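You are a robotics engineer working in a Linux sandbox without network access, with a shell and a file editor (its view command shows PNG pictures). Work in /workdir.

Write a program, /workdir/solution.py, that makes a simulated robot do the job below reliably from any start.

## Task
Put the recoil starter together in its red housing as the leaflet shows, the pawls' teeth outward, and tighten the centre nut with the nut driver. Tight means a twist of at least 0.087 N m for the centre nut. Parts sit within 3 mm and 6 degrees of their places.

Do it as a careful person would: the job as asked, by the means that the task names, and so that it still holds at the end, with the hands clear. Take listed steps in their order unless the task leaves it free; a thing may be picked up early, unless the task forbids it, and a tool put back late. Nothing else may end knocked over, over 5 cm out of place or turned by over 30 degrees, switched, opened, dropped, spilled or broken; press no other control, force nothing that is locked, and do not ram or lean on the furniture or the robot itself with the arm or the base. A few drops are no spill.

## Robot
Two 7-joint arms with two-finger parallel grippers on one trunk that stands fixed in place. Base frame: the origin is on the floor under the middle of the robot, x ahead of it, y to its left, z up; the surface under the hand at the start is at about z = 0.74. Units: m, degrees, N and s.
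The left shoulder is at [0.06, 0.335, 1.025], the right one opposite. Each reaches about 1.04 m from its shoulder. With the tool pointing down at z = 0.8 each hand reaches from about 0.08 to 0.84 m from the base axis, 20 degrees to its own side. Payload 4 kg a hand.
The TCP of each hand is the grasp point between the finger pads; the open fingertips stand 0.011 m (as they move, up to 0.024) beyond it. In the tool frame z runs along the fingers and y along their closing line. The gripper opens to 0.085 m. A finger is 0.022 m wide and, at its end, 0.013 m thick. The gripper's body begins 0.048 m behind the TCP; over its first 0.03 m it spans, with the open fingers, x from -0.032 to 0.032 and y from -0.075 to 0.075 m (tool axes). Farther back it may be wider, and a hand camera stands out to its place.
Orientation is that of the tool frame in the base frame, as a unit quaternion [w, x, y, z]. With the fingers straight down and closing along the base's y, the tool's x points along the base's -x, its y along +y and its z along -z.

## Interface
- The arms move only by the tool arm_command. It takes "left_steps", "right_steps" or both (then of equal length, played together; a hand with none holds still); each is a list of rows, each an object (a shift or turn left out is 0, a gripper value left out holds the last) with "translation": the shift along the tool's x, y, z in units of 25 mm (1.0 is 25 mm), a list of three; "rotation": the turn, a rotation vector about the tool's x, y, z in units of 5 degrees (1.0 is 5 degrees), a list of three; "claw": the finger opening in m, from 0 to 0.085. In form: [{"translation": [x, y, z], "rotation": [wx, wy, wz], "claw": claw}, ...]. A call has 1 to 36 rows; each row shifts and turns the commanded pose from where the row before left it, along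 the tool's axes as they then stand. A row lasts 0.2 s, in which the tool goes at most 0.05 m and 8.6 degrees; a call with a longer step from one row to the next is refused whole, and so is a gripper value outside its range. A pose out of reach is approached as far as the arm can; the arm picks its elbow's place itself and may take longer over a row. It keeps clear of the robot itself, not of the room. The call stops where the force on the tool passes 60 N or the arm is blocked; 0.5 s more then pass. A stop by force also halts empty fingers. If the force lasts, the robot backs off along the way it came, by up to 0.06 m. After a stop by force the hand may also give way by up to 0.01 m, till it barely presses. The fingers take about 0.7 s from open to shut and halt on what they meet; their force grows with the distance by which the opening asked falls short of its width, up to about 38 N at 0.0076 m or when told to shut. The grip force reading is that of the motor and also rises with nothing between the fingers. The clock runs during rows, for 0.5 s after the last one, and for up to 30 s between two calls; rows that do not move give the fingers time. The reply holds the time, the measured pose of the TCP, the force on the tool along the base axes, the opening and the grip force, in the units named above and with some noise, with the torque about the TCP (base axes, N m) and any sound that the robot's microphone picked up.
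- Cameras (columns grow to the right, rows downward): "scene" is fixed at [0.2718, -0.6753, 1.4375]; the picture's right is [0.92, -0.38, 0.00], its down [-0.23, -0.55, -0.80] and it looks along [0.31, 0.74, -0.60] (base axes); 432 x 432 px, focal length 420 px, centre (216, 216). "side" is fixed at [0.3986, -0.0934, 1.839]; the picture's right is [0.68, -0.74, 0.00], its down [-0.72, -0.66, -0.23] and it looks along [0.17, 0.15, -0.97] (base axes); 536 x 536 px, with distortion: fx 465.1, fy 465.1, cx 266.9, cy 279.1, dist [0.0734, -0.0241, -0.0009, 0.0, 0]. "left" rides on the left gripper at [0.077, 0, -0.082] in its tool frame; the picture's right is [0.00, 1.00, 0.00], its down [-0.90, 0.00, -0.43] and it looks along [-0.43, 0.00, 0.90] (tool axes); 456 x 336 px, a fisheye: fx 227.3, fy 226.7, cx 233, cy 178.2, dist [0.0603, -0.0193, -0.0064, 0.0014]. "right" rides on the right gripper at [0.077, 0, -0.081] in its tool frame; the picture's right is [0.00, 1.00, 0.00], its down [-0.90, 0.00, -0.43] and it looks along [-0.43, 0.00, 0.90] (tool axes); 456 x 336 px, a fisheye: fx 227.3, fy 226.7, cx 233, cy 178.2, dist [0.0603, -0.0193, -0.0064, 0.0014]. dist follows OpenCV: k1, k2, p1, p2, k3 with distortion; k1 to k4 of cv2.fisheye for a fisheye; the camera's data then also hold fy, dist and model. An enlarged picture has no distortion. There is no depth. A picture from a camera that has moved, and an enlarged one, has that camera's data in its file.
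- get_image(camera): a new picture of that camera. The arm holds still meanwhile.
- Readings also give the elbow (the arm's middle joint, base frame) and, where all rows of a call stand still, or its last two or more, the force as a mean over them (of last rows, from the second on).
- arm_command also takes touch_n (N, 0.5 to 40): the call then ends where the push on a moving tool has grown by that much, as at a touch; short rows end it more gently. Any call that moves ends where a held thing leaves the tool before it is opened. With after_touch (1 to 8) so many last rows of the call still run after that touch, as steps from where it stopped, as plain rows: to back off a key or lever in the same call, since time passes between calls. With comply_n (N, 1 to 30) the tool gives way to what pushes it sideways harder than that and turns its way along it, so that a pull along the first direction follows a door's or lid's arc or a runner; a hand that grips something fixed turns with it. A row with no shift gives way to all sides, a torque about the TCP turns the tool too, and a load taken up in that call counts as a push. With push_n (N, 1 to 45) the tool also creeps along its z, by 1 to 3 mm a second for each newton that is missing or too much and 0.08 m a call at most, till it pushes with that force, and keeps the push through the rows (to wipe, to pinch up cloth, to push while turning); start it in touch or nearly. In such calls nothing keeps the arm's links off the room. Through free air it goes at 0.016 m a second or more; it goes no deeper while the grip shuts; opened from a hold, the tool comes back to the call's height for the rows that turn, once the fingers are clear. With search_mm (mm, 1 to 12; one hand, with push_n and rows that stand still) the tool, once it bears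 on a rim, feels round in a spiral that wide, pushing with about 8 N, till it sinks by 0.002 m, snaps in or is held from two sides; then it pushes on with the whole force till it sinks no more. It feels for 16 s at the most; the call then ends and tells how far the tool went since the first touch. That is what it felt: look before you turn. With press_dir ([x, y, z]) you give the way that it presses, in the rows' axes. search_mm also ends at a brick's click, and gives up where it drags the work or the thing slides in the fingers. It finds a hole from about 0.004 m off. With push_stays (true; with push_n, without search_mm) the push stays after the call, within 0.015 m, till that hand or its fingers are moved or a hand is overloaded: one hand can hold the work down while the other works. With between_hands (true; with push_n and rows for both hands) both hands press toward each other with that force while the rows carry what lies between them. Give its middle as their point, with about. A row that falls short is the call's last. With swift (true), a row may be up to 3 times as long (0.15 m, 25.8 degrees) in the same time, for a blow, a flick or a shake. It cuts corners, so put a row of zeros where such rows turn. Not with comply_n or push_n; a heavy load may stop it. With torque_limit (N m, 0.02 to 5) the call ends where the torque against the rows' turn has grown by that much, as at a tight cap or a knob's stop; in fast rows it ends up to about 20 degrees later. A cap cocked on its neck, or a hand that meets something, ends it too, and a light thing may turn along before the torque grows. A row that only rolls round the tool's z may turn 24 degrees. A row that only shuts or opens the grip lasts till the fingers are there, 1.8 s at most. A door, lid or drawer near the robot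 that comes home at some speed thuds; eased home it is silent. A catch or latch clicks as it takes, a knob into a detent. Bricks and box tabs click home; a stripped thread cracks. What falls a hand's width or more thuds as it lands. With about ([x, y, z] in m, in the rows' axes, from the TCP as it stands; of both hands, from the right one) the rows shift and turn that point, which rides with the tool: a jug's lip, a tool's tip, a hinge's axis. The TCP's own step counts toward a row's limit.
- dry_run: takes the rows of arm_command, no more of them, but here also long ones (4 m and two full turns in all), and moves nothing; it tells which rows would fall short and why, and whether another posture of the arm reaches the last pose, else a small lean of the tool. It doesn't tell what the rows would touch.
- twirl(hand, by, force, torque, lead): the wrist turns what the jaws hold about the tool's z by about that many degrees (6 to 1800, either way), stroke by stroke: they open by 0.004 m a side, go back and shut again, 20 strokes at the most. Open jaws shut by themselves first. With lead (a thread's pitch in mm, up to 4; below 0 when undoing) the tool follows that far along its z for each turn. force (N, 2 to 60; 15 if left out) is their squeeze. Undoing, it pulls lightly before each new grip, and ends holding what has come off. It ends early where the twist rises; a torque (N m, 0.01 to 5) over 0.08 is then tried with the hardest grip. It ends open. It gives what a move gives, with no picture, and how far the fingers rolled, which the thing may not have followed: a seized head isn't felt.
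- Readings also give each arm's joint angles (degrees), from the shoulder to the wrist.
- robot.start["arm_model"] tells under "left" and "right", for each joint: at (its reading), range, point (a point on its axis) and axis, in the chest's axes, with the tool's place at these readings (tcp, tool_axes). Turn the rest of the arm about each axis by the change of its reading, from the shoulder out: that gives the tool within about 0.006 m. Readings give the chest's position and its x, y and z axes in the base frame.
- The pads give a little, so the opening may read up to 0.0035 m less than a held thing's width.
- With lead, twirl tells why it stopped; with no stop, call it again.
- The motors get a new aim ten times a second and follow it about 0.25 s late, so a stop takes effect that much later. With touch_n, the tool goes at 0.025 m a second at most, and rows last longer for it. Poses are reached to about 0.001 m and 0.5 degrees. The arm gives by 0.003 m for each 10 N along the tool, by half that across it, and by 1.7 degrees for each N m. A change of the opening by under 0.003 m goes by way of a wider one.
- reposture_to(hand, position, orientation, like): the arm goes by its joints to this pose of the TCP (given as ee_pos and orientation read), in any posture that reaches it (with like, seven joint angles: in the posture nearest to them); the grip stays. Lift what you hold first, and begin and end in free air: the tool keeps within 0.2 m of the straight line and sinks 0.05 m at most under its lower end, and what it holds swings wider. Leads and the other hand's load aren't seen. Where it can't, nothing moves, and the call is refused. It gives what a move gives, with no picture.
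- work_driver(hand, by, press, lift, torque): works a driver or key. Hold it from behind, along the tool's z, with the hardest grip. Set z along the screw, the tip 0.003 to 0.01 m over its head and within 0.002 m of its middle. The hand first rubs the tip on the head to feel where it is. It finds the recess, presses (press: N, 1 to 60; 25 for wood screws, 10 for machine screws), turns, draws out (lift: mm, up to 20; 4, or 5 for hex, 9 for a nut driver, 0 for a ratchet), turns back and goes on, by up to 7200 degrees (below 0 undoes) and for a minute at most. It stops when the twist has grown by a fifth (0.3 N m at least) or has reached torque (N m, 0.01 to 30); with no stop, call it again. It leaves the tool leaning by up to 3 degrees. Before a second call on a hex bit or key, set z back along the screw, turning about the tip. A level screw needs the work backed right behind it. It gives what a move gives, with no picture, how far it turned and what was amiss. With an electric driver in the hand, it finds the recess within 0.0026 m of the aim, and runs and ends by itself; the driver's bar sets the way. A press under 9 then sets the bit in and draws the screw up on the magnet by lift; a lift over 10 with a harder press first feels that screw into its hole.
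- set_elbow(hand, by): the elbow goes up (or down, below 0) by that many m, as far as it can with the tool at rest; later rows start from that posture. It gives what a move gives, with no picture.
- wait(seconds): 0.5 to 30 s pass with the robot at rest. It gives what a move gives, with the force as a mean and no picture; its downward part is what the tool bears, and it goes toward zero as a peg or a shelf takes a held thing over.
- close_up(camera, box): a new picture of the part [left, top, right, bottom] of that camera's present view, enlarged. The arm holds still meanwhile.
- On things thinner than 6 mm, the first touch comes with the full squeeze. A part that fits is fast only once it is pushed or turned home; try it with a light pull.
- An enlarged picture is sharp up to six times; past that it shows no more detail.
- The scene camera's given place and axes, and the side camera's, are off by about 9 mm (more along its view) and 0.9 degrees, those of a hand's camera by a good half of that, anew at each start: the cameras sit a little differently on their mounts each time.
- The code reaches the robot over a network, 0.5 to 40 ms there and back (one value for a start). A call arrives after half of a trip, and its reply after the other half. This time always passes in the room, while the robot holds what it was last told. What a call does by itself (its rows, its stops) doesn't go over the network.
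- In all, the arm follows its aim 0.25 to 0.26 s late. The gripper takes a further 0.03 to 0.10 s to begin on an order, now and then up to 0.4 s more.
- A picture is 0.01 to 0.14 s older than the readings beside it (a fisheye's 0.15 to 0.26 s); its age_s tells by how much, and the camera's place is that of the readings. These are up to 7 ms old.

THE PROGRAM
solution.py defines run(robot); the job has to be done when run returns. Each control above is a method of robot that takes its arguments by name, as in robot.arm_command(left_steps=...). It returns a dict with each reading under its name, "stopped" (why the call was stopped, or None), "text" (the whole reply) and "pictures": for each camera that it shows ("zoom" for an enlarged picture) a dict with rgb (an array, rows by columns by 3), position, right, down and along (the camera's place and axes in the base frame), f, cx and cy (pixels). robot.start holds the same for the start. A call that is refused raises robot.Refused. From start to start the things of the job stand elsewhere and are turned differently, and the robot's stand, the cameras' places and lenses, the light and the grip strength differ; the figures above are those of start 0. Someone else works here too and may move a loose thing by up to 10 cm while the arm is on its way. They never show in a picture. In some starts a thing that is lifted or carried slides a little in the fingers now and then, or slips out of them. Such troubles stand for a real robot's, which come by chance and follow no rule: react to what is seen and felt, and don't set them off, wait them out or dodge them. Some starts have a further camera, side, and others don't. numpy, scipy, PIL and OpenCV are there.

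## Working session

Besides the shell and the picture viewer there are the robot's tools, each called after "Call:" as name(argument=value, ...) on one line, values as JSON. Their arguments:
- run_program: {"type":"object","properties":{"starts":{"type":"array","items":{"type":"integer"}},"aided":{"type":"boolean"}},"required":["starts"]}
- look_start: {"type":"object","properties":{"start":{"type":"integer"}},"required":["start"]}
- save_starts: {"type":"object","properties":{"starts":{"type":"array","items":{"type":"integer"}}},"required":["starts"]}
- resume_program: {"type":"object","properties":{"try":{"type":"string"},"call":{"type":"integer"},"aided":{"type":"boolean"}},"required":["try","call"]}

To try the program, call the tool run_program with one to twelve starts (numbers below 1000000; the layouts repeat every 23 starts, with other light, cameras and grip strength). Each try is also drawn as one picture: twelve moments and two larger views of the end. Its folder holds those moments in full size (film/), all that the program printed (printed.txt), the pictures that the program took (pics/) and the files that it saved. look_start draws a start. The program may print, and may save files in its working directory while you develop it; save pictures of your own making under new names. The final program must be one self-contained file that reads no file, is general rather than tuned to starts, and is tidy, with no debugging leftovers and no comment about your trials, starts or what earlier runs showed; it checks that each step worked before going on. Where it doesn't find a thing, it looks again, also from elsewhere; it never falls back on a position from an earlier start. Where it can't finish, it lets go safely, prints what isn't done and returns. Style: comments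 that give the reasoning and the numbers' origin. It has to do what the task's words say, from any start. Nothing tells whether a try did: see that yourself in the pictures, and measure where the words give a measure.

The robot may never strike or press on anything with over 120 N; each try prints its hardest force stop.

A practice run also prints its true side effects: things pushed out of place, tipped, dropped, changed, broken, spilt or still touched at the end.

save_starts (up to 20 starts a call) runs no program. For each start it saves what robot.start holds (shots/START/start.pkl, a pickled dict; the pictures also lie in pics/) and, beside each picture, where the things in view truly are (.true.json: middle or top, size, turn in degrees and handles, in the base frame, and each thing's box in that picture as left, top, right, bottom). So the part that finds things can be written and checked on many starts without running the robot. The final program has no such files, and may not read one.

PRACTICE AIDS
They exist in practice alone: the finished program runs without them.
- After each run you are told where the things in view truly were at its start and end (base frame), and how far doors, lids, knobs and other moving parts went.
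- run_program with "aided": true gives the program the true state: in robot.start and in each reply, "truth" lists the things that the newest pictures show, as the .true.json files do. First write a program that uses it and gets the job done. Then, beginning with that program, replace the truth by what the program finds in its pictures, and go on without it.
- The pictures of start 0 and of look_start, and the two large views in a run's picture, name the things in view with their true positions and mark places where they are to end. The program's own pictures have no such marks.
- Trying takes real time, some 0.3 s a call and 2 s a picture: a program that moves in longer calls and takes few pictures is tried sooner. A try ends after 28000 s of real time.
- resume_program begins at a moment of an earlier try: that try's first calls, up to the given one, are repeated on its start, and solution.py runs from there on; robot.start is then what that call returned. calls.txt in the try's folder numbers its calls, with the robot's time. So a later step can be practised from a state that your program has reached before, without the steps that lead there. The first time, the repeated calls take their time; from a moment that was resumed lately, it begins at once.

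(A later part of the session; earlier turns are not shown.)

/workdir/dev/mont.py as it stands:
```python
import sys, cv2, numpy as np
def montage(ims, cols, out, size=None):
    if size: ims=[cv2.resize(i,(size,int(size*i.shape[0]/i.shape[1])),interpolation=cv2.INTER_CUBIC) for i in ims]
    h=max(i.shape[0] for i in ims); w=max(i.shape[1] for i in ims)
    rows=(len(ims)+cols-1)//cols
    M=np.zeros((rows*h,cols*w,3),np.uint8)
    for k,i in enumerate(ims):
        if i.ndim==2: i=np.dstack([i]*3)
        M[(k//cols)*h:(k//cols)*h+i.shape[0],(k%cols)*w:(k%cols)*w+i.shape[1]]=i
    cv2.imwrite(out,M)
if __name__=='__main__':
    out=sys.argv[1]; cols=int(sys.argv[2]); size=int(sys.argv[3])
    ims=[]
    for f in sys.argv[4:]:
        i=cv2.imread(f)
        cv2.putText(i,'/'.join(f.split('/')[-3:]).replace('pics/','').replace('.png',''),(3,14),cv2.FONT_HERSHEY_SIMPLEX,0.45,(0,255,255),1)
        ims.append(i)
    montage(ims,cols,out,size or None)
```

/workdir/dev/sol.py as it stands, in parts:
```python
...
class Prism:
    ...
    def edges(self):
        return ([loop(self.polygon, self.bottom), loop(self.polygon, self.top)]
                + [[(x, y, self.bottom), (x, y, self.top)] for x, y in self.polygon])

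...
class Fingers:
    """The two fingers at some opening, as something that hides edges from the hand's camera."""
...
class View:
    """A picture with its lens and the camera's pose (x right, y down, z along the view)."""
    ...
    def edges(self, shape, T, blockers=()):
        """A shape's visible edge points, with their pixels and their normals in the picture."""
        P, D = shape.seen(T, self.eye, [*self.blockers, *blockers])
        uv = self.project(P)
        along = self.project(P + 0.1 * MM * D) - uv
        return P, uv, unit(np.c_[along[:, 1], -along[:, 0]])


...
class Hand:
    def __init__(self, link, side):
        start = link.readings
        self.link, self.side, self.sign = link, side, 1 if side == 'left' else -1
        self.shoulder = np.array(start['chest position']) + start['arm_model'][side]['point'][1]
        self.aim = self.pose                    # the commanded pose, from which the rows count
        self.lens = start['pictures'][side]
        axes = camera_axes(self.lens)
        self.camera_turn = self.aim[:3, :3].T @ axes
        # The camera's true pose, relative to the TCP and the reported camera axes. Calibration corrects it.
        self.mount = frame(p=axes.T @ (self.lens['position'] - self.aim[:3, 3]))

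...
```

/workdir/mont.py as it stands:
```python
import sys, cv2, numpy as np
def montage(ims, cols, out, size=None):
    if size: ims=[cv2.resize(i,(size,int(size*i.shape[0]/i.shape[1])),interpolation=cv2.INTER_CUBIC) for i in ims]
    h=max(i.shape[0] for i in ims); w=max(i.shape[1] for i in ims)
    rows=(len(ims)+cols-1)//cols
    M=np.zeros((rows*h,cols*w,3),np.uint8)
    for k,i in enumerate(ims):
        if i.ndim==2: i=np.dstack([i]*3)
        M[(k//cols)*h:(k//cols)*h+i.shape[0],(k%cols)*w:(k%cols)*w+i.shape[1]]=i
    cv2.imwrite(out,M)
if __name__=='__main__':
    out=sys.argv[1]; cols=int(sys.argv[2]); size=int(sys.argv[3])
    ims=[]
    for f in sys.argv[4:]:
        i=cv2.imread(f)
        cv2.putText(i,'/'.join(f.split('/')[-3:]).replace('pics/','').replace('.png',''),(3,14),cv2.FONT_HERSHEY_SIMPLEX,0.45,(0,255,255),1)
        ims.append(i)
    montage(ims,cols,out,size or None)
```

```bash
cd /workdir && cat runs/007_start4/printed.txt runs/007_start8/printed.txt | cut -c1-300; cat > dev/data.py <<'EOF'
import pickle, glob, sys
from sol import *
from mont import montage
np.set_printoptions(suppress=True,linewidth=150,precision=2)
def unpack(d):
    v=View(d,d['pose'],[(Fingers(0.085),d['tool'])]); v.reported=d['reported']; v.d=d; return v
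def load(s):
    f=sorted(glob.glob(f'/workdir/runs/*_start{s}/data.pkl'))[-1]
    D=pickle.load(open(f,'rb'))
    for k in ('cal','survey','close'): D[k]=[unpack(d) for d in D[k]]
    return D
def draw(v,shape,T,blockers=(),im=None,col=(0,255,0)):
    im=v.rgb[...,::-1].copy() if im is None else im
    P,uv,n=v.edges(shape,T,blockers)
    for p in uv: cv2.circle(im,tuple(np.round(p*16).astype(int)),10,col,-1,cv2.LINE_AA,4)
    return im
def bgr(v): return v.rgb[...,::-1].copy()
def text(im,s,y=14):
    cv2.putText(im,s,(3,y),cv2.FONT_HERSHEY_SIMPLEX,0.5,(0,255,255),1); return im
EOF
cd dev && python3 -c "
from data import *
D=load(4)
for t in D['truth']: print({k:v for k,v in t.items() if k!='box'})
montage([bgr(v) for v in D['survey']],6,'../v/a.png',260)
montage([text(bgr(v),v.d['name']) for v in D['close']],6,'../v/b.png',260)
"
```

```text
red [0.55337439 0.14510161 0.755     ]
right 20 0 16 [38.2, 60.6, -24.2, 33.6, 21.0, 88.2, 152.9]
right 110 25 16 [42.4, 36.4, -3.6, 90.0, 4.8, 28.9, 66.0]
right 200 0 16 [46.1, 65.5, 15.8, 21.4, -14.2, 93.9, -16.0]
right 110 3 16 [47.7, 56.8, 5.9, 31.2, -5.0, 89.0, 69.8]
left 20 0 16 [-10.1, 49.5, -61.8, 81.1, 43.9, 75.3, 126.4]
left 110 25 16 [-2.0, 23.1, -30.5, 120.1, 43.1, 19.2, 28.3]
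left 200 0 16 [9.7, 39.1, -15.8, 77.9, 11.0, 64.5, -27.5]
left 110 0 16 [0.8, 39.6, -39.7, 75.7, 25.2, 73.5, 48.8]
CAL [0.5549 0.1498 0.7561] 10.171388511673992 0.12014619900732271
[0.77 0.51 0.51 0.54 0.58 0.59 0.66 0.53 0.51 0.66 0.5  0.48 0.64 0.6
 0.6  0.53 0.53 0.51] 0.17138851167399594
red [0.54929791 0.09994881 0.755     ]
right 20 0 17 [26.1, 59.2, -48.9, 47.3, 40.3, 86.2, 141.7]
right 110 25 17 [24.5, 35.5, -26.5, 97.4, 34.9, 28.6, 40.4]
right 200 0 17 [38.0, 57.6, -8.6, 39.1, 7.4, 83.8, -22.2]
right 110 0 17 [37.6, 58.0, -22.3, 31.6, 18.9, 92.4, 62.0]
left 20 0 17 [-1.8, 48.2, -54.9, 77.1, 39.2, 74.6, 131.5]
left 110 25 17 [7.6, 22.8, -23.9, 119.3, 35.1, 17.1, 36.6]
left 200 0 17 [20.0, 40.6, -9.0, 73.8, 6.3, 66.1, -23.6]
left 110 0 17 [12.0, 41.5, -30.4, 68.2, 20.5, 75.5, 54.0]
CAL [0.555  0.0998 0.7564] 9.650603580712241 0.16255638104448167
[0.76 0.51 0.52 0.55 0.57 0.59 0.65 0.52 0.49 0.67 0.51 0.52 0.65 0.57
 0.58 0.53 0.53 0.5 ] -0.349396419287757
{'name': 'spring cassette', 'centre': [0.745, 0.377, 0.746], 'size': [0.058, 0.058, 0.012], 'yaw': -116.0, 'tilt': 0, 'foot_top_z': [0.74, 0.752]}
{'name': 'blue thrust washer', 'centre': [0.622, -0.075, 0.766], 'size': [0.034, 0.032, 0.005], 'yaw': -86.0, 'tilt': 0, 'foot_top_z': [0.764, 0.769]}
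{'name': 'rope reel', 'centre': [0.505, 0.409, 0.755], 'size': [0.14, 0.14, 0.03], 'yaw': -175.0, 'tilt': 0, 'foot_top_z': [0.74, 0.77]}
{'name': 'orange pawl', 'centre': [0.786, -0.053, 0.744], 'size': [0.02, 0.024, 0.015], 'yaw': 112.0, 'tilt': 90, 'foot_top_z': [0.73, 0.758]}
{'name': 'orange pawl', 'centre': [0.526, 0.186, 0.763], 'size': [0.02, 0.024, 0.015], 'yaw': 49.0, 'tilt': 0, 'foot_top_z': [0.756, 0.771]}
{'name': 'friction spring', 'centre': [0.701, -0.113, 0.747], 'size': [0.021, 0.021, 0.012], 'yaw': -68.0, 'tilt': 6, 'foot_top_z': [0.74, 0.754]}
{'name': 'guide plate', 'centre': [0.736, -0.091, 0.746], 'size': [0.068, 0.068, 0.012], 'yaw': -168.0, 'tilt': 0, 'foot_top_z': [0.74, 0.752]}
{'name': 'steel washer', 'centre': [0.626, -0.135, 0.765], 'size': [0.022, 0.021, 0.002], 'yaw': -86.0, 'tilt': 0, 'foot_top_z': [0.764, 0.766]}
{'name': 'centre nut', 'centre': [0.424, -0.194, 0.742], 'size': [0.01, 0.012, 0.005], 'yaw': 167.0, 'tilt': 0, 'foot_top_z': [0.74, 0.745]}
{'name': 'nut driver', 'centre': [0.741, 0.201, 0.755], 'size': [0.229, 0.034, 0.03], 'yaw': -81.0, 'tilt': 0, 'foot_top_z': [0.74, 0.77], 'handles': [[0.73, 0.268, 0.755]]}
{'name': 'leaflet', 'centre': [0.948, 0.155, 0.873], 'size': [0.42, 0.193, 0.265], 'yaw': -90.0, 'tilt': 0, 'foot_top_z': [0.74, 1.005]}
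{'name': 'starter parts holder', 'centre': [0.576, -0.138, 0.752], 'size': [0.2, 0.18, 0.024], 'yaw': -86.0, 'tilt': 0, 'foot_top_z': [0.74, 0.764]}
```

View /workdir/v/a.png

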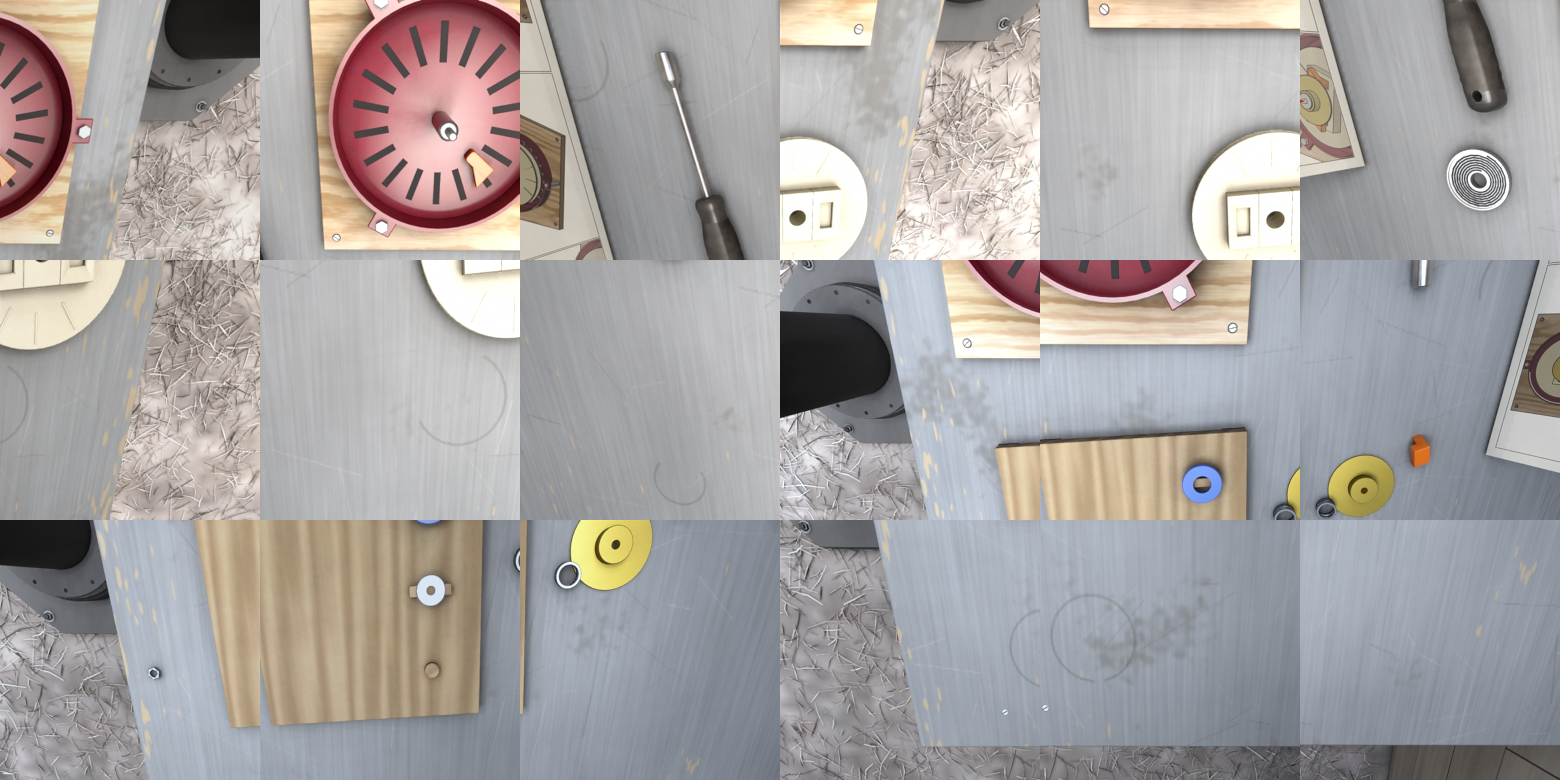

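View /workdir/v/b.png

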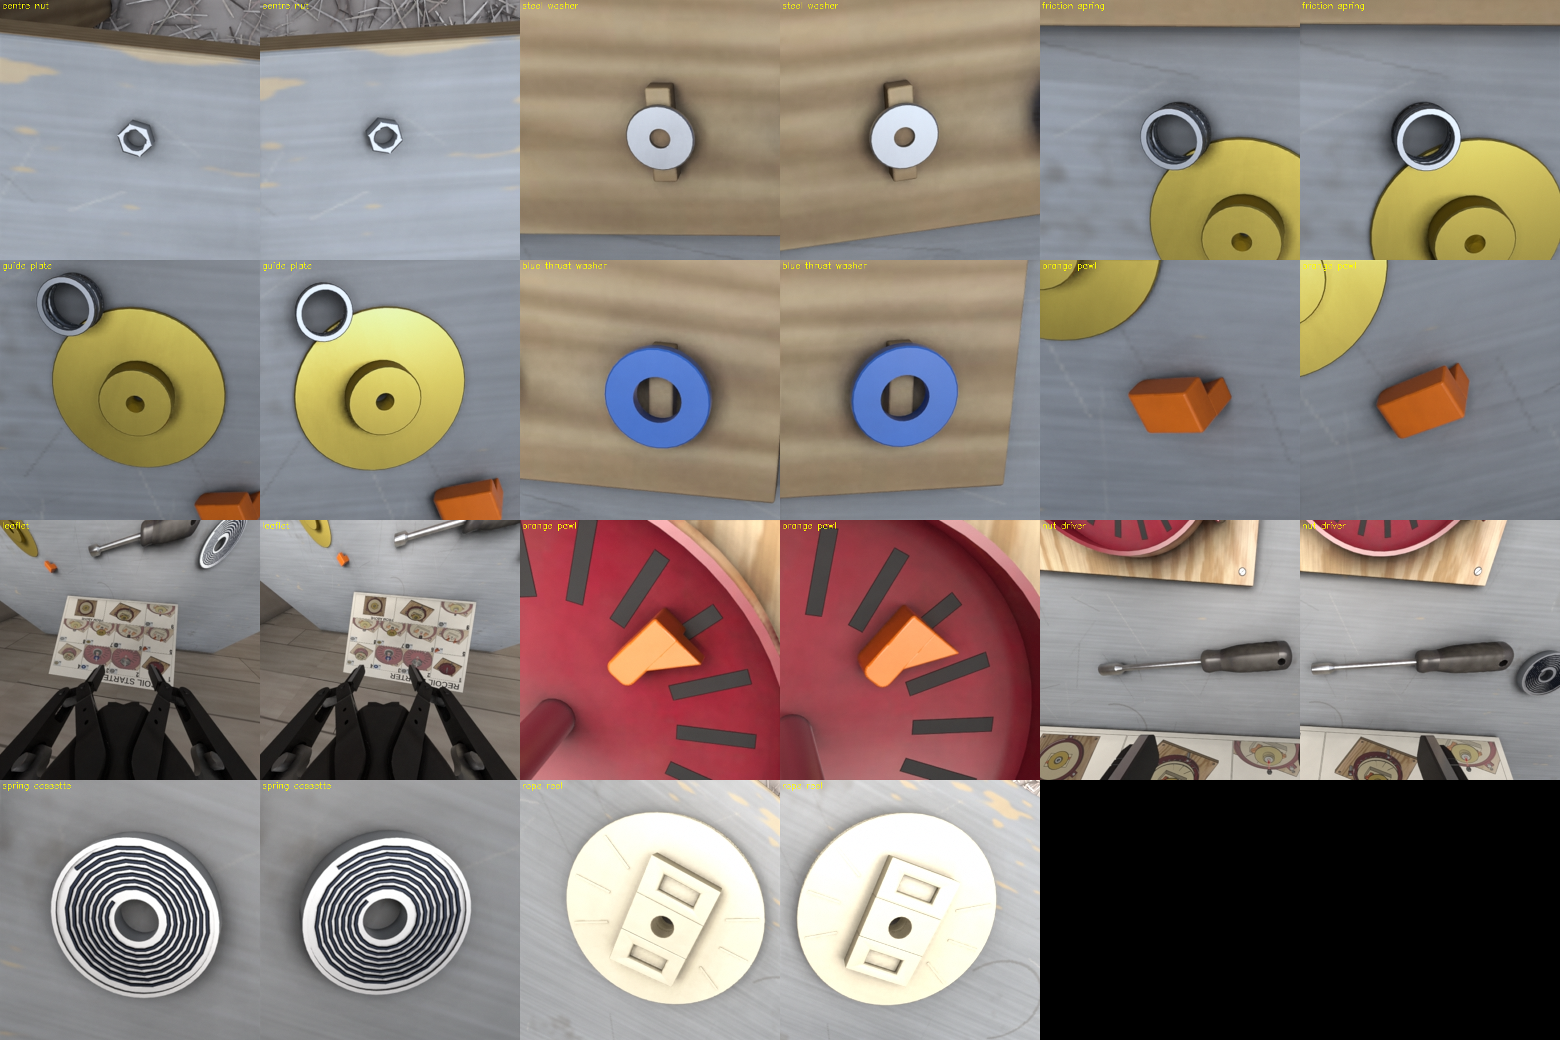

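Call:
run_program(starts=[0,1,2,3,5,6,7,9,10,11], aided=true)

```text
start 0: the program ran to its end; ended at 116 s after 96 calls; force stops 0; side effects: none; picture: runs/008_start0/film.png
truly, at the start (base frame, m): spring cassette middle [0.786, 0.215, 0.746], turned -82.0 degrees; blue thrust washer middle [0.606, -0.195, 0.766], turned -96.0 degrees; rope reel middle [0.55, 0.326, 0.755], turned 129.0 degrees; orange pawl middle [0.548, -0.09, 0.747], turned -138.0 degrees; orange pawl middle [0.467, -0.045, 0.759], turned 25.0 degrees; friction spring middle [0.722, -0.149, 0.746], turned -138.0 degrees; guide plate middle [0.745, -0.275, 0.746], turned -115.0 degrees; steel washer middle [0.599, -0.255, 0.765], turned -96.0 degrees; starter parts holder middle [0.55, -0.25, 0.752], turned -96.0 degrees
truly, at the end (base frame, m): spring cassette middle [0.786, 0.215, 0.746], turned -82.0 degrees; blue thrust washer middle [0.606, -0.195, 0.766], turned -96.0 degrees; rope reel middle [0.55, 0.326, 0.755], turned 129.0 degrees; orange pawl middle [0.548, -0.09, 0.747], turned -138.0 degrees; orange pawl middle [0.467, -0.045, 0.759], turned 25.0 degrees; friction spring middle [0.722, -0.149, 0.746], turned -138.0 degrees; guide plate middle [0.745, -0.275, 0.746], turned -115.0 degrees; steel washer middle [0.599, -0.255, 0.765], turned -96.0 degrees; centre nut middle [0.77, -0.126, 0.742], turned -126.0 degrees; nut driver middle [0.726, 0.018, 0.755], turned -102.0 degrees; starter parts holder middle [0.55, -0.25, 0.752], turned -96.0 degrees
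red [0.55817909 0.04422116 0.755     ]
right 20 0 17 [17.5, 57.2, -54.5, 56.4, 43.8, 84.0, 136.4]
right 110 25 17 [17.3, 32.9, -29.9, 103.5, 39.8, 26.6, 35.0]
right 200 0 17 [31.7, 50.9, -12.6, 53.7, 9.9, 76.3, -24.4]
right 110 0 17 [29.3, 52.3, -31.4, 46.8, 24.5, 85.5, 56.5]
left 20 0 17 [14.4, 43.6, -31.7, 72.6, 22.8, 69.9, 143.9]
left 110 25 17 [25.6, 23.7, -5.8, 114.8, 9.7, 16.8, 60.4]
left 200 0 17 [38.6, 42.5, 18.4, 70.8, -13.4, 68.7, -9.8]
left 110 0 17 [30.9, 41.1, -2.9, 63.3, 2.1, 75.9, 66.9]
CAL [0.5551 0.0497 0.756 ] -10.126484259342408 0.15752273660794458
[0.5  0.73 0.49 0.48 0.51 0.54 0.56 0.61 0.51 0.47 0.63 0.47 0.51 0.62
 0.55 0.53 0.5  0.5 ] -0.12648425934241914

start 1: the program ran to its end; ended at 113 s after 96 calls; force stops 0; side effects: none; picture: runs/008_start1/film.png
truly, at the start (base frame, m): spring cassette middle [0.736, 0.31, 0.746], turned 110.0 degrees; blue thrust washer middle [0.552, -0.082, 0.766], turned -89.0 degrees; rope reel middle [0.571, 0.352, 0.755], turned 123.0 degrees; orange pawl middle [0.712, -0.044, 0.747], turned -137.0 degrees; orange pawl middle [0.538, 0.155, 0.763], turned -128.0 degrees; friction spring middle [0.466, 0.049, 0.758], turned -16.0 degrees; guide plate middle [0.736, -0.209, 0.746], turned -115.0 degrees; steel washer middle [0.553, -0.142, 0.765], turned -89.0 degrees; centre nut middle [0.413, 0.052, 0.742], turned 137.0 degrees; starter parts holder middle [0.503, -0.142, 0.752], turned -89.0 degrees; nut driver middle [0.728, 0.135, 0.755], turned -80.0 degrees
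truly, at the end (base frame, m): spring cassette middle [0.736, 0.31, 0.746], turned 110.0 degrees; blue thrust washer middle [0.552, -0.082, 0.766], turned -89.0 degrees; rope reel middle [0.571, 0.352, 0.755], turned 123.0 degrees; orange pawl middle [0.712, -0.044, 0.747], turned -137.0 degrees; orange pawl middle [0.538, 0.155, 0.763], turned -128.0 degrees; friction spring middle [0.466, 0.049, 0.758], turned -16.0 degrees; guide plate middle [0.736, -0.209, 0.746], turned -115.0 degrees; steel washer middle [0.553, -0.142, 0.765], turned -89.0 degrees; nut driver middle [0.728, 0.135, 0.755], turned -80.0 degrees; leaflet middle [0.945, 0.206, 0.873], turned -99.0 degrees
red [0.55489227 0.09729585 0.755     ]
right 20 0 15 [29.2, 56.9, -37.3, 46.1, 30.8, 84.1, 146.0]
right 110 25 15 [31.9, 33.6, -14.3, 97.4, 19.2, 25.8, 53.5]
right 200 0 16 [42.0, 55.8, 5.2, 42.2, -4.3, 82.0, -17.2]
right 110 0 16 [40.3, 56.4, -10.7, 33.4, 9.0, 90.7, 65.4]
left 20 0 15 [4.9, 43.1, -38.9, 77.1, 27.2, 69.2, 139.8]
left 110 25 16 [17.2, 21.3, -10.6, 119.3, 16.8, 15.2, 53.7]
left 200 0 16 [30.1, 39.4, 9.4, 75.7, -6.4, 65.3, -14.6]
left 110 0 16 [21.1, 38.4, -12.0, 69.1, 7.7, 73.2, 62.5]
CAL [0.555  0.1    0.7561] -10.184362497162898 0.14783664099819305
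[0.5  0.72 0.51 0.51 0.54 0.54 0.57 0.63 0.52 0.48 0.64 0.5  0.52 0.63
 0.56 0.57 0.54 0.51] -0.1843624971629083

start 2: the program ran to its end; ended at 112 s after 96 calls; force stops 0; side effects: none; picture: runs/008_start2/film.png
truly, at the start (base frame, m): spring cassette middle [0.749, 0.238, 0.746], turned 89.0 degrees; blue thrust washer middle [0.629, -0.198, 0.766], turned -96.0 degrees; rope reel middle [0.602, 0.272, 0.755], turned 72.0 degrees; orange pawl middle [0.59, 0.092, 0.763], turned -125.0 degrees; orange pawl middle [0.434, -0.092, 0.747], turned -168.0 degrees; friction spring middle [0.439, -0.353, 0.746], turned -167.0 degrees; guide plate middle [0.743, -0.228, 0.746], turned 169.0 degrees; steel washer middle [0.623, -0.258, 0.765], turned -96.0 degrees; centre nut middle [0.597, -0.081, 0.742], turned 160.0 degrees; starter parts holder middle [0.573, -0.253, 0.752], turned -96.0 degrees
truly, at the end (base frame, m): spring cassette middle [0.749, 0.238, 0.746], turned 89.0 degrees; blue thrust washer middle [0.629, -0.198, 0.766], turned -96.0 degrees; rope reel middle [0.602, 0.272, 0.755], turned 72.0 degrees; orange pawl middle [0.59, 0.092, 0.763], turned -125.0 degrees; orange pawl middle [0.434, -0.092, 0.747], turned -168.0 degrees; friction spring middle [0.439, -0.353, 0.746], turned -167.0 degrees; guide plate middle [0.743, -0.228, 0.746], turned 169.0 degrees; steel washer middle [0.623, -0.258, 0.765], turned -96.0 degrees; centre nut middle [0.597, -0.081, 0.742], turned 160.0 degrees; nut driver middle [0.752, 0.075, 0.755], turned -95.0 degrees; leaflet middle [0.938, 0.053, 0.873], turned -91.0 degrees; starter parts holder middle [0.573, -0.253, 0.752], turned -96.0 degrees
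red [0.55726282 0.0502579  0.755     ]
right 20 0 16 [20.4, 55.0, -46.4, 55.9, 36.9, 81.8, 140.1]
right 110 25 16 [23.0, 31.6, -22.1, 103.1, 30.2, 24.7, 43.0]
right 200 0 16 [35.4, 51.1, -3.7, 52.2, 3.1, 76.8, -21.0]
right 110 0 16 [31.5, 50.6, -22.2, 47.5, 17.1, 84.2, 59.9]
left 20 0 16 [18.3, 42.2, -22.5, 71.8, 15.8, 69.0, 149.1]
left 110 25 16 [31.4, 23.2, 1.1, 115.5, -0.9, 16.1, 70.7]
left 200 0 16 [42.5, 44.4, 26.8, 69.2, -19.5, 70.8, -6.0]
left 110 0 17 [35.3, 40.4, 7.2, 64.4, -4.7, 75.3, 71.0]
CAL [0.555  0.05   0.7559] -9.710987831254581 0.12144581478682426
[0.49 0.74 0.49 0.49 0.53 0.55 0.59 0.63 0.51 0.46 0.65 0.48 0.52 0.63
 0.56 0.56 0.52 0.5 ] 0.28901216874541547

start 3: the program ran to its end; ended at 114 s after 96 calls; force stops 0; side effects: none; picture: runs/008_start3/film.png
truly, at the start (base frame, m): spring cassette middle [0.829, 0.249, 0.746], turned 29.0 degrees; blue thrust washer middle [0.63, -0.24, 0.766], turned -110.0 degrees; rope reel middle [0.543, 0.356, 0.755], turned -128.0 degrees; orange pawl middle [0.653, 0.075, 0.759], turned -80.0 degrees; orange pawl middle [0.425, -0.066, 0.747], turned 161.0 degrees; friction spring middle [0.535, -0.063, 0.762], turned -161.0 degrees; guide plate middle [0.746, -0.29, 0.746], turned -112.0 degrees; steel washer middle [0.609, -0.296, 0.765], turned -110.0 degrees; starter parts holder middle [0.562, -0.279, 0.752], turned -110.0 degrees; nut driver middle [0.712, 0.078, 0.755], turned -95.0 degrees
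truly, at the end (base frame, m): spring cassette middle [0.829, 0.249, 0.746], turned 29.0 degrees; blue thrust washer middle [0.63, -0.24, 0.766], turned -110.0 degrees; rope reel middle [0.543, 0.356, 0.755], turned -128.0 degrees; orange pawl middle [0.653, 0.075, 0.759], turned -80.0 degrees; orange pawl middle [0.425, -0.066, 0.747], turned 161.0 degrees; friction spring middle [0.535, -0.063, 0.762], turned -161.0 degrees; guide plate middle [0.746, -0.29, 0.746], turned -112.0 degrees; steel washer middle [0.609, -0.296, 0.765], turned -110.0 degrees; centre nut middle [0.666, -0.101, 0.742], turned -138.0 degrees; nut driver middle [0.712, 0.078, 0.755], turned -95.0 degrees; starter parts holder middle [0.562, -0.279, 0.752], turned -110.0 degrees
red [ 0.55056679 -0.00246872  0.755     ]
right 20 0 16 [16.5, 47.7, -37.6, 66.7, 28.1, 74.3, 141.8]
right 110 25 16 [26.4, 26.1, -11.1, 110.8, 16.8, 19.1, 54.0]
right 200 0 16 [38.6, 46.5, 10.4, 61.9, -7.7, 72.2, -14.5]
right 110 0 16 [31.3, 45.5, -10.8, 55.5, 7.8, 79.4, 63.6]
left 20 0 16 [9.0, 55.8, -61.8, 66.1, 47.5, 82.5, 130.6]
left 110 25 16 [8.9, 31.1, -35.9, 109.9, 48.2, 25.8, 26.2]
left 200 0 16 [24.0, 47.7, -20.8, 62.2, 15.9, 72.6, -29.1]
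left 110 0 16 [20.3, 50.6, -40.8, 54.7, 30.4, 83.6, 51.2]
CAL [ 5.548e-01 -3.000e-04  7.561e-01] -9.853499528046754 0.16283504814389005
[0.49 0.74 0.47 0.48 0.51 0.53 0.53 0.62 0.5  0.48 0.64 0.44 0.49 0.62
 0.56 0.53 0.5  0.47] 0.14650047195323168

start 5: the program ran to its end; ended at 114 s after 96 calls; force stops 0; side effects: none; picture: runs/008_start5/film.png
truly, at the start (base frame, m): spring cassette middle [0.744, 0.36, 0.746], turned 60.0 degrees; blue thrust washer middle [0.55, -0.136, 0.766], turned -90.0 degrees; rope reel middle [0.517, 0.383, 0.755], turned 49.0 degrees; orange pawl middle [0.44, 0.088, 0.747], turned 27.0 degrees; orange pawl middle [0.609, 0.134, 0.763], turned -79.0 degrees; friction spring middle [0.469, 0.022, 0.758], turned -108.0 degrees; guide plate middle [0.664, -0.172, 0.746], turned 80.0 degrees; steel washer middle [0.55, -0.196, 0.765], turned -90.0 degrees; centre nut middle [0.403, -0.27, 0.742], turned -105.0 degrees; starter parts holder middle [0.5, -0.196, 0.752], turned -90.0 degrees; nut driver middle [0.698, 0.08, 0.755], turned -91.0 degrees
truly, at the end (base frame, m): spring cassette middle [0.744, 0.36, 0.746], turned 60.0 degrees; blue thrust washer middle [0.55, -0.136, 0.766], turned -90.0 degrees; rope reel middle [0.517, 0.383, 0.755], turned 49.0 degrees; orange pawl middle [0.44, 0.088, 0.747], turned 27.0 degrees; orange pawl middle [0.609, 0.134, 0.763], turned -79.0 degrees; friction spring middle [0.469, 0.022, 0.758], turned -108.0 degrees; guide plate middle [0.664, -0.172, 0.746], turned 80.0 degrees; steel washer middle [0.55, -0.196, 0.765], turned -90.0 degrees; centre nut middle [0.403, -0.27, 0.742], turned -105.0 degrees; nut driver middle [0.698, 0.08, 0.755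], turned -91.0 degrees; starter parts holder middle [0.5, -0.196, 0.752], turned -90.0 degrees
red [0.55150081 0.10269351 0.755     ]
right 20 0 17 [31.0, 56.6, -32.5, 45.6, 27.0, 83.2, 148.2]
right 110 25 16 [35.1, 32.9, -10.2, 98.0, 13.9, 24.7, 57.7]
right 200 0 16 [43.8, 57.0, 10.9, 39.7, -9.2, 83.7, -15.6]
right 110 0 16 [41.7, 56.0, -4.8, 33.9, 4.1, 90.2, 66.8]
left 20 0 16 [-6.2, 55.3, -69.0, 77.1, 51.1, 80.9, 123.5]
left 110 25 17 [-6.1, 27.8, -44.0, 118.1, 56.3, 25.3, 16.7]
left 200 0 16 [10.2, 43.8, -28.9, 72.7, 21.2, 68.9, -34.1]
left 110 0 16 [3.6, 47.3, -51.1, 67.6, 35.6, 80.2, 44.4]
CAL [0.5553 0.1    0.7561] 9.826825286472866 0.15882168807551977
[0.74 0.47 0.46 0.51 0.53 0.56 0.63 0.48 0.45 0.65 0.48 0.48 0.61 0.53
 0.53 0.51 0.49 0.47] -0.1731747135271462

start 6: the program ran to its end; ended at 111 s after 96 calls; force stops 0; side effects: none; picture: runs/008_start6/film.png
truly, at the start (base frame, m): spring cassette middle [0.689, 0.257, 0.746], turned 57.0 degrees; blue thrust washer middle [0.519, -0.213, 0.766], turned -83.0 degrees; rope reel middle [0.512, 0.299, 0.755], turned -29.0 degrees; orange pawl middle [0.559, 0.113, 0.759], turned 29.0 degrees; orange pawl middle [0.505, -0.109, 0.759], turned 129.0 degrees; friction spring middle [0.552, -0.133, 0.75], turned -4.0 degrees; guide plate middle [0.636, -0.362, 0.746], turned -13.0 degrees; steel washer middle [0.526, -0.273, 0.765], turned -83.0 degrees; centre nut middle [0.573, -0.415, 0.742], turned 1.0 degrees; starter parts holder middle [0.477, -0.279, 0.752], turned -83.0 degrees
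truly, at the end (base frame, m): spring cassette middle [0.689, 0.257, 0.746], turned 57.0 degrees; blue thrust washer middle [0.519, -0.213, 0.766], turned -83.0 degrees; rope reel middle [0.512, 0.299, 0.755], turned -29.0 degrees; orange pawl middle [0.559, 0.113, 0.759], turned 29.0 degrees; orange pawl middle [0.505, -0.109, 0.759], turned 129.0 degrees; friction spring middle [0.552, -0.133, 0.75], turned -4.0 degrees; guide plate middle [0.636, -0.362, 0.746], turned -13.0 degrees; steel washer middle [0.526, -0.273, 0.765], turned -83.0 degrees; centre nut middle [0.573, -0.415, 0.742], turned 1.0 degrees; nut driver middle [0.705, 0.023, 0.755], turned -89.0 degrees; starter parts holder middle [0.477, -0.279, 0.752], turned -83.0 degrees; leaflet middle [0.859, 0.049, 0.873], turned -93.0 degrees
red [ 4.99185747e-01 -4.79520064e-04  7.55000000e-01]
right 20 0 17 [14.2, 44.3, -43.5, 77.4, 30.7, 70.3, 137.3]
right 110 25 17 [26.3, 23.2, -14.4, 116.7, 21.9, 16.8, 48.8]
right 200 0 17 [38.5, 40.6, 4.6, 72.8, -3.3, 66.9, -17.1]
right 110 0 17 [29.9, 39.3, -18.1, 68.7, 12.0, 73.6, 59.2]
left 20 0 17 [24.1, 40.3, -24.2, 75.9, 16.7, 67.2, 147.8]
left 110 25 17 [37.8, 21.9, 0.8, 117.5, 0.7, 15.7, 69.0]
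left 200 0 17 [49.8, 41.7, 25.9, 74.1, -18.3, 68.3, -5.7]
left 110 0 17 [42.0, 38.5, 5.4, 67.8, -3.3, 74.0, 70.8]
CAL [ 5.051e-01 -2.000e-04  7.558e-01] -10.371158569593025 0.16872336205400984
[0.52 0.76 0.52 0.51 0.52 0.54 0.58 0.66 0.52 0.51 0.65 0.5  0.52 0.63
 0.57 0.57 0.53 0.5 ] -0.3711585695930353

start 7: the program crashed; ended at 6 s after 2 calls; force stops 0; side effects: none; picture: runs/008_start7/film.png
truly, at the start (base frame, m): spring cassette middle [0.701, 0.479, 0.746], turned -6.0 degrees; blue thrust washer middle [0.579, -0.039, 0.766], turned -92.0 degrees; rope reel middle [0.544, 0.432, 0.755], turned 143.0 degrees; orange pawl middle [0.739, -0.219, 0.747], turned -64.0 degrees; orange pawl middle [0.456, 0.23, 0.759], turned -171.0 degrees; friction spring middle [0.615, 0.144, 0.762], turned -58.0 degrees; guide plate middle [0.714, -0.181, 0.746], turned -14.0 degrees; steel washer middle [0.577, -0.099, 0.765], turned -92.0 degrees; nut driver middle [0.747, 0.22, 0.755], turned -80.0 degrees
truly, at the end (base frame, m): spring cassette middle [0.701, 0.479, 0.746], turned -6.0 degrees; blue thrust washer middle [0.579, -0.039, 0.766], turned -92.0 degrees; rope reel middle [0.544, 0.432, 0.755], turned 143.0 degrees; orange pawl middle [0.739, -0.219, 0.747], turned -64.0 degrees; orange pawl middle [0.456, 0.23, 0.759], turned -171.0 degrees; friction spring middle [0.615, 0.144, 0.762], turned -58.0 degrees; guide plate middle [0.714, -0.181, 0.746], turned -14.0 degrees; steel washer middle [0.577, -0.099, 0.765], turned -92.0 degrees; starter parts holder middle [0.527, -0.097, 0.752], turned -92.0 degrees; nut driver middle [0.747, 0.22, 0.755], turned -80.0 degrees
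Traceback (most recent call last):
  File "solution.py", line 760, in run
    R.move(R.viewpoint(np.array([0.55, 0.05, 0.74]), 0.4, 40), still=3)
    ~~~~~~^^^^^^^^^^^^^^^^^^^^^^^^^^^^^^^^^^^^^^^^^^^^^^^^^^^^^^^^^^^^^
  File "solution.py", line 658, in move
    raise Trouble(f'the {self.side} hand fell short')
<run_path>.Trouble: the right hand fell short

start 9: the program ran to its end; ended at 113 s after 96 calls; force stops 0; side effects: none; picture: runs/008_start9/film.png
truly, at the start (base frame, m): spring cassette middle [0.674, 0.241, 0.746], turned 74.0 degrees; blue thrust washer middle [0.535, -0.106, 0.766], turned -87.0 degrees; rope reel middle [0.486, 0.478, 0.755], turned 170.0 degrees; orange pawl middle [0.454, 0.206, 0.759], turned 149.0 degrees; orange pawl middle [0.378, -0.257, 0.752], turned 125.0 degrees; friction spring middle [0.576, 0.022, 0.758], turned -146.0 degrees; guide plate middle [0.644, -0.121, 0.746], turned 91.0 degrees; steel washer middle [0.539, -0.166, 0.765], turned -87.0 degrees; starter parts holder middle [0.489, -0.169, 0.752], turned -87.0 degrees
truly, at the end (base frame, m): spring cassette middle [0.674, 0.241, 0.746], turned 74.0 degrees; blue thrust washer middle [0.535, -0.106, 0.766], turned -87.0 degrees; rope reel middle [0.486, 0.478, 0.755], turned 170.0 degrees; orange pawl middle [0.454, 0.206, 0.759], turned 149.0 degrees; orange pawl middle [0.378, -0.257, 0.752], turned 125.0 degrees; friction spring middle [0.576, 0.022, 0.758], turned -146.0 degrees; guide plate middle [0.644, -0.121, 0.746], turned 91.0 degrees; steel washer middle [0.539, -0.166, 0.765], turned -87.0 degrees; nut driver middle [0.718, 0.072, 0.755], turned -86.0 degrees
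red [0.49985036 0.09673156 0.755     ]
right 20 0 17 [28.7, 50.6, -37.2, 60.4, 28.7, 77.3, 142.9]
right 110 25 17 [36.0, 29.3, -11.8, 105.5, 17.3, 21.4, 54.2]
right 200 0 17 [47.7, 49.5, 9.6, 55.7, -7.4, 75.3, -15.3]
right 110 0 17 [42.5, 49.0, -10.5, 48.8, 7.9, 82.5, 64.1]
left 20 0 17 [7.6, 35.8, -33.7, 87.7, 21.4, 63.1, 141.9]
left 110 25 17 [24.4, 16.1, -5.1, 127.9, 11.2, 11.1, 58.3]
left 200 0 17 [38.1, 34.4, 17.0, 86.5, -10.8, 60.7, -9.9]
left 110 0 17 [27.0, 32.4, -5.0, 79.4, 2.8, 68.2, 65.7]
CAL [0.5049 0.0997 0.756 ] 9.905511735367153 0.1483660327858729
[0.74 0.48 0.49 0.5  0.52 0.55 0.6  0.49 0.47 0.63 0.49 0.5  0.61 0.52
 0.53 0.49 0.49 0.48] -0.09448826463284377

start 10: the program ran to its end; ended at 115 s after 96 calls; force stops 0; side effects: none; picture: runs/008_start10/film.png
truly, at the start (base frame, m): spring cassette middle [0.75, 0.335, 0.746], turned 11.0 degrees; blue thrust washer middle [0.58, -0.16, 0.766], turned -99.0 degrees; rope reel middle [0.532, 0.332, 0.755], turned 56.0 degrees; orange pawl middle [0.596, 0.132, 0.763], turned 136.0 degrees; orange pawl middle [0.686, -0.173, 0.747], turned -14.0 degrees; friction spring middle [0.77, -0.088, 0.746], turned 164.0 degrees; guide plate middle [0.765, -0.22, 0.746], turned 172.0 degrees; steel washer middle [0.571, -0.219, 0.765], turned -99.0 degrees; starter parts holder middle [0.522, -0.211, 0.752], turned -99.0 degrees
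truly, at the end (base frame, m): spring cassette middle [0.75, 0.335, 0.746], turned 11.0 degrees; blue thrust washer middle [0.58, -0.16, 0.766], turned -99.0 degrees; rope reel middle [0.532, 0.332, 0.755], turned 56.0 degrees; orange pawl middle [0.596, 0.132, 0.763], turned 136.0 degrees; orange pawl middle [0.686, -0.173, 0.747], turned -14.0 degrees; friction spring middle [0.77, -0.088, 0.746], turned 164.0 degrees; guide plate middle [0.765, -0.22, 0.746], turned 172.0 degrees; steel washer middle [0.571, -0.219, 0.765], turned -99.0 degrees; nut driver middle [0.724, 0.131, 0.755], turned -71.0 degrees; leaflet middle [0.933, 0.155, 0.873], turned -97.0 degrees; starter parts holder middle [0.522, -0.211, 0.752], turned -99.0 degrees
red [0.54811294 0.09443352 0.755     ]
right 20 0 17 [28.7, 55.0, -35.0, 50.1, 28.4, 81.5, 146.4]
right 110 25 16 [33.8, 32.7, -11.7, 98.6, 16.1, 24.9, 55.8]
right 200 0 16 [43.5, 56.2, 7.9, 41.6, -6.6, 82.4, -16.5]
right 110 0 16 [41.3, 57.7, -7.3, 30.0, 6.2, 92.5, 66.4]
left 20 0 16 [7.9, 39.7, -30.3, 79.8, 20.8, 66.1, 144.6]
left 110 25 17 [22.5, 21.5, -4.5, 118.4, 7.6, 15.2, 62.3]
left 200 0 15 [35.2, 40.5, 20.4, 75.1, -14.2, 66.9, -8.5]
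left 110 0 15 [26.4, 36.9, -1.5, 71.1, 0.8, 72.0, 67.5]
CAL [0.5549 0.0998 0.7564] 9.821422691590003 0.1225737904952382
[0.73 0.44 0.45 0.48 0.51 0.55 0.6  0.48 0.43 0.62 0.42 0.46 0.61 0.52
 0.52 0.46 0.48 0.46] -0.17857730840998443

start 11: the program ran to its end; ended at 116 s after 96 calls; force stops 0; side effects: none; picture: runs/008_start11/film.png
truly, at the start (base frame, m): spring cassette middle [0.672, 0.289, 0.746], turned 29.0 degrees; blue thrust washer middle [0.561, -0.108, 0.766], turned -72.0 degrees; rope reel middle [0.655, 0.447, 0.755], turned 114.0 degrees; orange pawl middle [0.404, -0.176, 0.747], turned -7.0 degrees; orange pawl middle [0.734, -0.143, 0.747], turned 153.0 degrees; friction spring middle [0.642, -0.267, 0.746], turned 53.0 degrees; guide plate middle [0.718, -0.085, 0.746], turned -38.0 degrees; steel washer middle [0.58, -0.164, 0.765], turned -72.0 degrees; starter parts holder middle [0.533, -0.18, 0.752], turned -72.0 degrees
truly, at the end (base frame, m): spring cassette middle [0.672, 0.289, 0.746], turned 29.0 degrees; blue thrust washer middle [0.561, -0.108, 0.766], turned -72.0 degrees; rope reel middle [0.655, 0.447, 0.755], turned 114.0 degrees; orange pawl middle [0.404, -0.176, 0.747], turned -7.0 degrees; orange pawl middle [0.734, -0.143, 0.747], turned 153.0 degrees; friction spring middle [0.642, -0.267, 0.746], turned 53.0 degrees; guide plate middle [0.718, -0.085, 0.746], turned -38.0 degrees; steel washer middle [0.58, -0.164, 0.765], turned -72.0 degrees; nut driver middle [0.723, 0.104, 0.755], turned -83.0 degrees
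red [0.55171542 0.10242362 0.755     ]
right 20 0 17 [32.9, 54.7, -25.6, 47.1, 21.2, 81.6, 150.1]
right 110 25 17 [39.6, 32.9, -3.3, 97.3, 4.6, 25.0, 66.0]
right 200 0 17 [46.0, 57.4, 19.3, 39.9, -16.4, 84.4, -12.6]
right 110 0 17 [43.6, 55.4, 2.8, 34.5, -2.3, 90.2, 69.3]
left 20 0 17 [16.0, 38.7, -16.4, 77.1, 11.2, 65.9, 151.7]
left 110 25 17 [30.4, 20.9, 5.6, 119.5, -7.6, 14.7, 77.3]
left 200 0 17 [42.3, 42.6, 33.6, 75.1, -23.9, 69.3, -1.8]
left 110 0 17 [33.1, 37.4, 11.8, 70.3, -7.3, 72.9, 73.4]
CAL [0.555  0.1002 0.756 ] -9.923183774325592 0.13013502039002844
[0.53 0.75 0.54 0.55 0.57 0.6  0.61 0.69 0.56 0.52 0.67 0.55 0.55 0.68
 0.6  0.6  0.59 0.55] 0.07681622567440627
```

```bash
cd /workdir && cut -c1-600 runs/008_start7/calls.txt; cd dev; python3 -c "
import pickle
from sol import *
for s in range(12):
    d=pickle.load(open(f'../shots/{s}/start.pkl','rb'))
    print(s,d['right_ee_pos'],d['right_joint angles'],d['left_ee_pos'],d['left_joint angles'],d['chest position'], d['right_orientation'],d['left_orientation'])
print(d['arm_model']['right'])
"
```

```text
1 2.6 s arm_command
2 6.3 s arm_command
0 [0.4168, -0.1939, 1.1074] [-28.2, 21.8, -71.5, 83.3, 20.6, 89.4, 137.8] [0.426, 0.1728, 1.1171] [-2.9, 14.4, -34.9, 79.5, 8.2, 88.6, 148.8] [-0.0001, -0.0, 1.0248] [0.0, 0.0, 1.0, 0.0] [0.0, 0.0, 1.0, 0.0]
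1 [0.5271, -0.1307, 1.0285] [1.5, 33.3, -39.2, 71.4, 20.4, 82.1, 141.4] [0.4662, 0.2793, 1.0277] [-23.5, 19.9, -42.0, 91.3, 13.7, 74.1, 159.4] [0.0001, 0.0001, 1.0248] [0.0, 0.0, 1.0, 0.001] [0.0, 0.0, 1.0, 0.0]
2 [0.4961, -0.2217, 1.0352] [-19.7, 29.1, -54.3, 82.6, 23.6, 80.3, 144.9] [0.4017, 0.2237, 1.0992] [-1.0, 7.2, -20.9, 89.5, 2.6, 83.8, 160.0] [0.0001, 0.0001, 1.0248] [0.0, 0.0, 1.0, 0.0] [0.0, 0.0, 1.0, 0.0]
3 [0.4352, -0.1487, 1.0587] [-3.1, 19.4, -40.4, 85.6, 12.6, 79.6, 142.0] [0.4671, 0.2777, 1.0344] [-39.1, 33.6, -76.8, 89.7, 32.9, 83.0, 140.4] [-0.0002, -0.0001, 1.0248] [0.001, 0.0, 1.0, 0.001] [0.0, 0.0, 1.0, 0.0]
4 [0.45, -0.0945, 1.0871] [15.9, 21.5, -23.2, 74.0, 8.3, 86.1, 141.8] [0.4597, 0.2901, 1.0566] [-42.0, 30.6, -76.9, 88.1, 29.9, 85.0, 144.4] [-0.0001, 0.0, 1.0249] [0.0, 0.0, 1.0, 0.0] [0.0, 0.0, 1.0, 0.0]
5 [0.4452, -0.1155, 1.0584] [6.1, 21.7, -34.0, 81.3, 12.1, 80.7, 139.9] [0.4524, 0.3017, 1.0334] [-46.3, 37.9, -87.2, 92.8, 38.0, 86.0, 136.7] [0.0001, -0.0001, 1.025] [0.0, 0.0, 1.0, 0.0] [0.001, 0.0, 1.0, 0.0]
6 [0.4214, -0.1843, 1.0867] [-13.6, 15.7, -46.9, 85.9, 11.5, 83.3, 146.4] [0.4456, 0.1129, 1.1262] [14.4, 19.4, -22.7, 69.8, 7.4, 92.2, 144.4] [-0.0, 0.0001, 1.0248] [0.001, 0.0, 1.0, 0.0] [0.0, 0.0, 1.0, 0.0]
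7 [0.4855, -0.5419, 1.0954] [0.0, 25.7, 45.1, 70.2, -17.9, 90.9, -138.2] [0.49, 0.3911, 1.0543] [20.1, 19.6, 40.5, 85.1, -12.8, 80.0, -159.0] [0.0001, -0.0001, 1.0247] [0.0, 0.0, 1.0, 0.0] [0.0, 0.0, 1.0, 0.0]
8 [0.4957, -0.2234, 1.0211] [-22.4, 31.5, -59.3, 84.6, 27.2, 79.2, 141.7] [0.5059, 0.1989, 1.0287] [-18.8, 34.6, -62.0, 80.3, 30.4, 82.8, 137.5] [-0.0002, 0.0001, 1.0248] [0.001, 0.0, 1.0, 0.0] [0.0, 0.0, 1.0, 0.0]
9 [0.4365, -0.1448, 1.0912] [-0.6, 18.5, -38.0, 80.0, 11.3, 85.3, 143.1] [0.4498, 0.3045, 1.1021] [-20.2, 12.9, -30.6, 83.4, 6.5, 85.5, 169.7] [-0.0001, -0.0, 1.0249] [0.0, 0.0, 1.0, 0.0] [0.0, 0.0, 1.0, 0.0]
10 [0.4341, -0.1516, 1.1272] [-0.4, 17.2, -36.9, 74.7, 10.2, 91.4, 144.9] [0.4268, 0.1712, 1.1086] [-2.7, 14.7, -34.7, 80.7, 8.3, 87.2, 148.4] [0.0001, -0.0001, 1.0249] [0.0, 0.0, 1.0, 0.0] [0.0, 0.0, 1.0, 0.0]
11 [0.4479, -0.1046, 1.1177] [14.5, 20.4, -24.2, 70.1, 8.2, 91.1, 142.8] [0.3967, 0.2328, 1.1175] [2.4, 5.5, -15.1, 87.8, 1.4, 86.9, 162.5] [0.0001, -0.0, 1.0247] [0.0, 0.0, 1.0, 0.0] [0.0, 0.0, 1.0, 0.0]
{'at': [14.49, 20.42, -24.19, 70.08, 8.22, 91.14, 142.84], 'range': [[-175.0, 175.0], [-126.0, 126.0], [-175.0, 175.0], [2.0, 145.0], [-175.0, 175.0], [-117.0, 117.0], [-175.0, 175.0]], 'point': [[0.06, -0.33, -0.1284], [0.0613, -0.3352, 0.0], [0.134, -0.323, 0.1972], [0.2013, -0.2996, 0.3952], [0.3635, -0.1687, 0.4003], [0.4478, -0.1046, 0.4025], [0.4478, -0.1045, 0.235]], 'axis': [[0.0, 0.0, 1.0], [-0.2502, 0.9682, 0.0], [-0.3378, -0.0873, -0.9372], [-0.6, 0.7871, 0.143], [-0.7969, -0.6038, -0.0201], [-0.6039, 0.797, 0.0], [-0.0002, -0.0001, 1.0]], 'slides': [False, False, False, False, False, False, False], 'tcp': [0.4478, -0.1045, 0.093], 'tool_axes': [[-1.0, 0.0002, -0.0002], [0.0002, 1.0, 0.0001], [0.0002, 0.0001, -1.0]]}
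```

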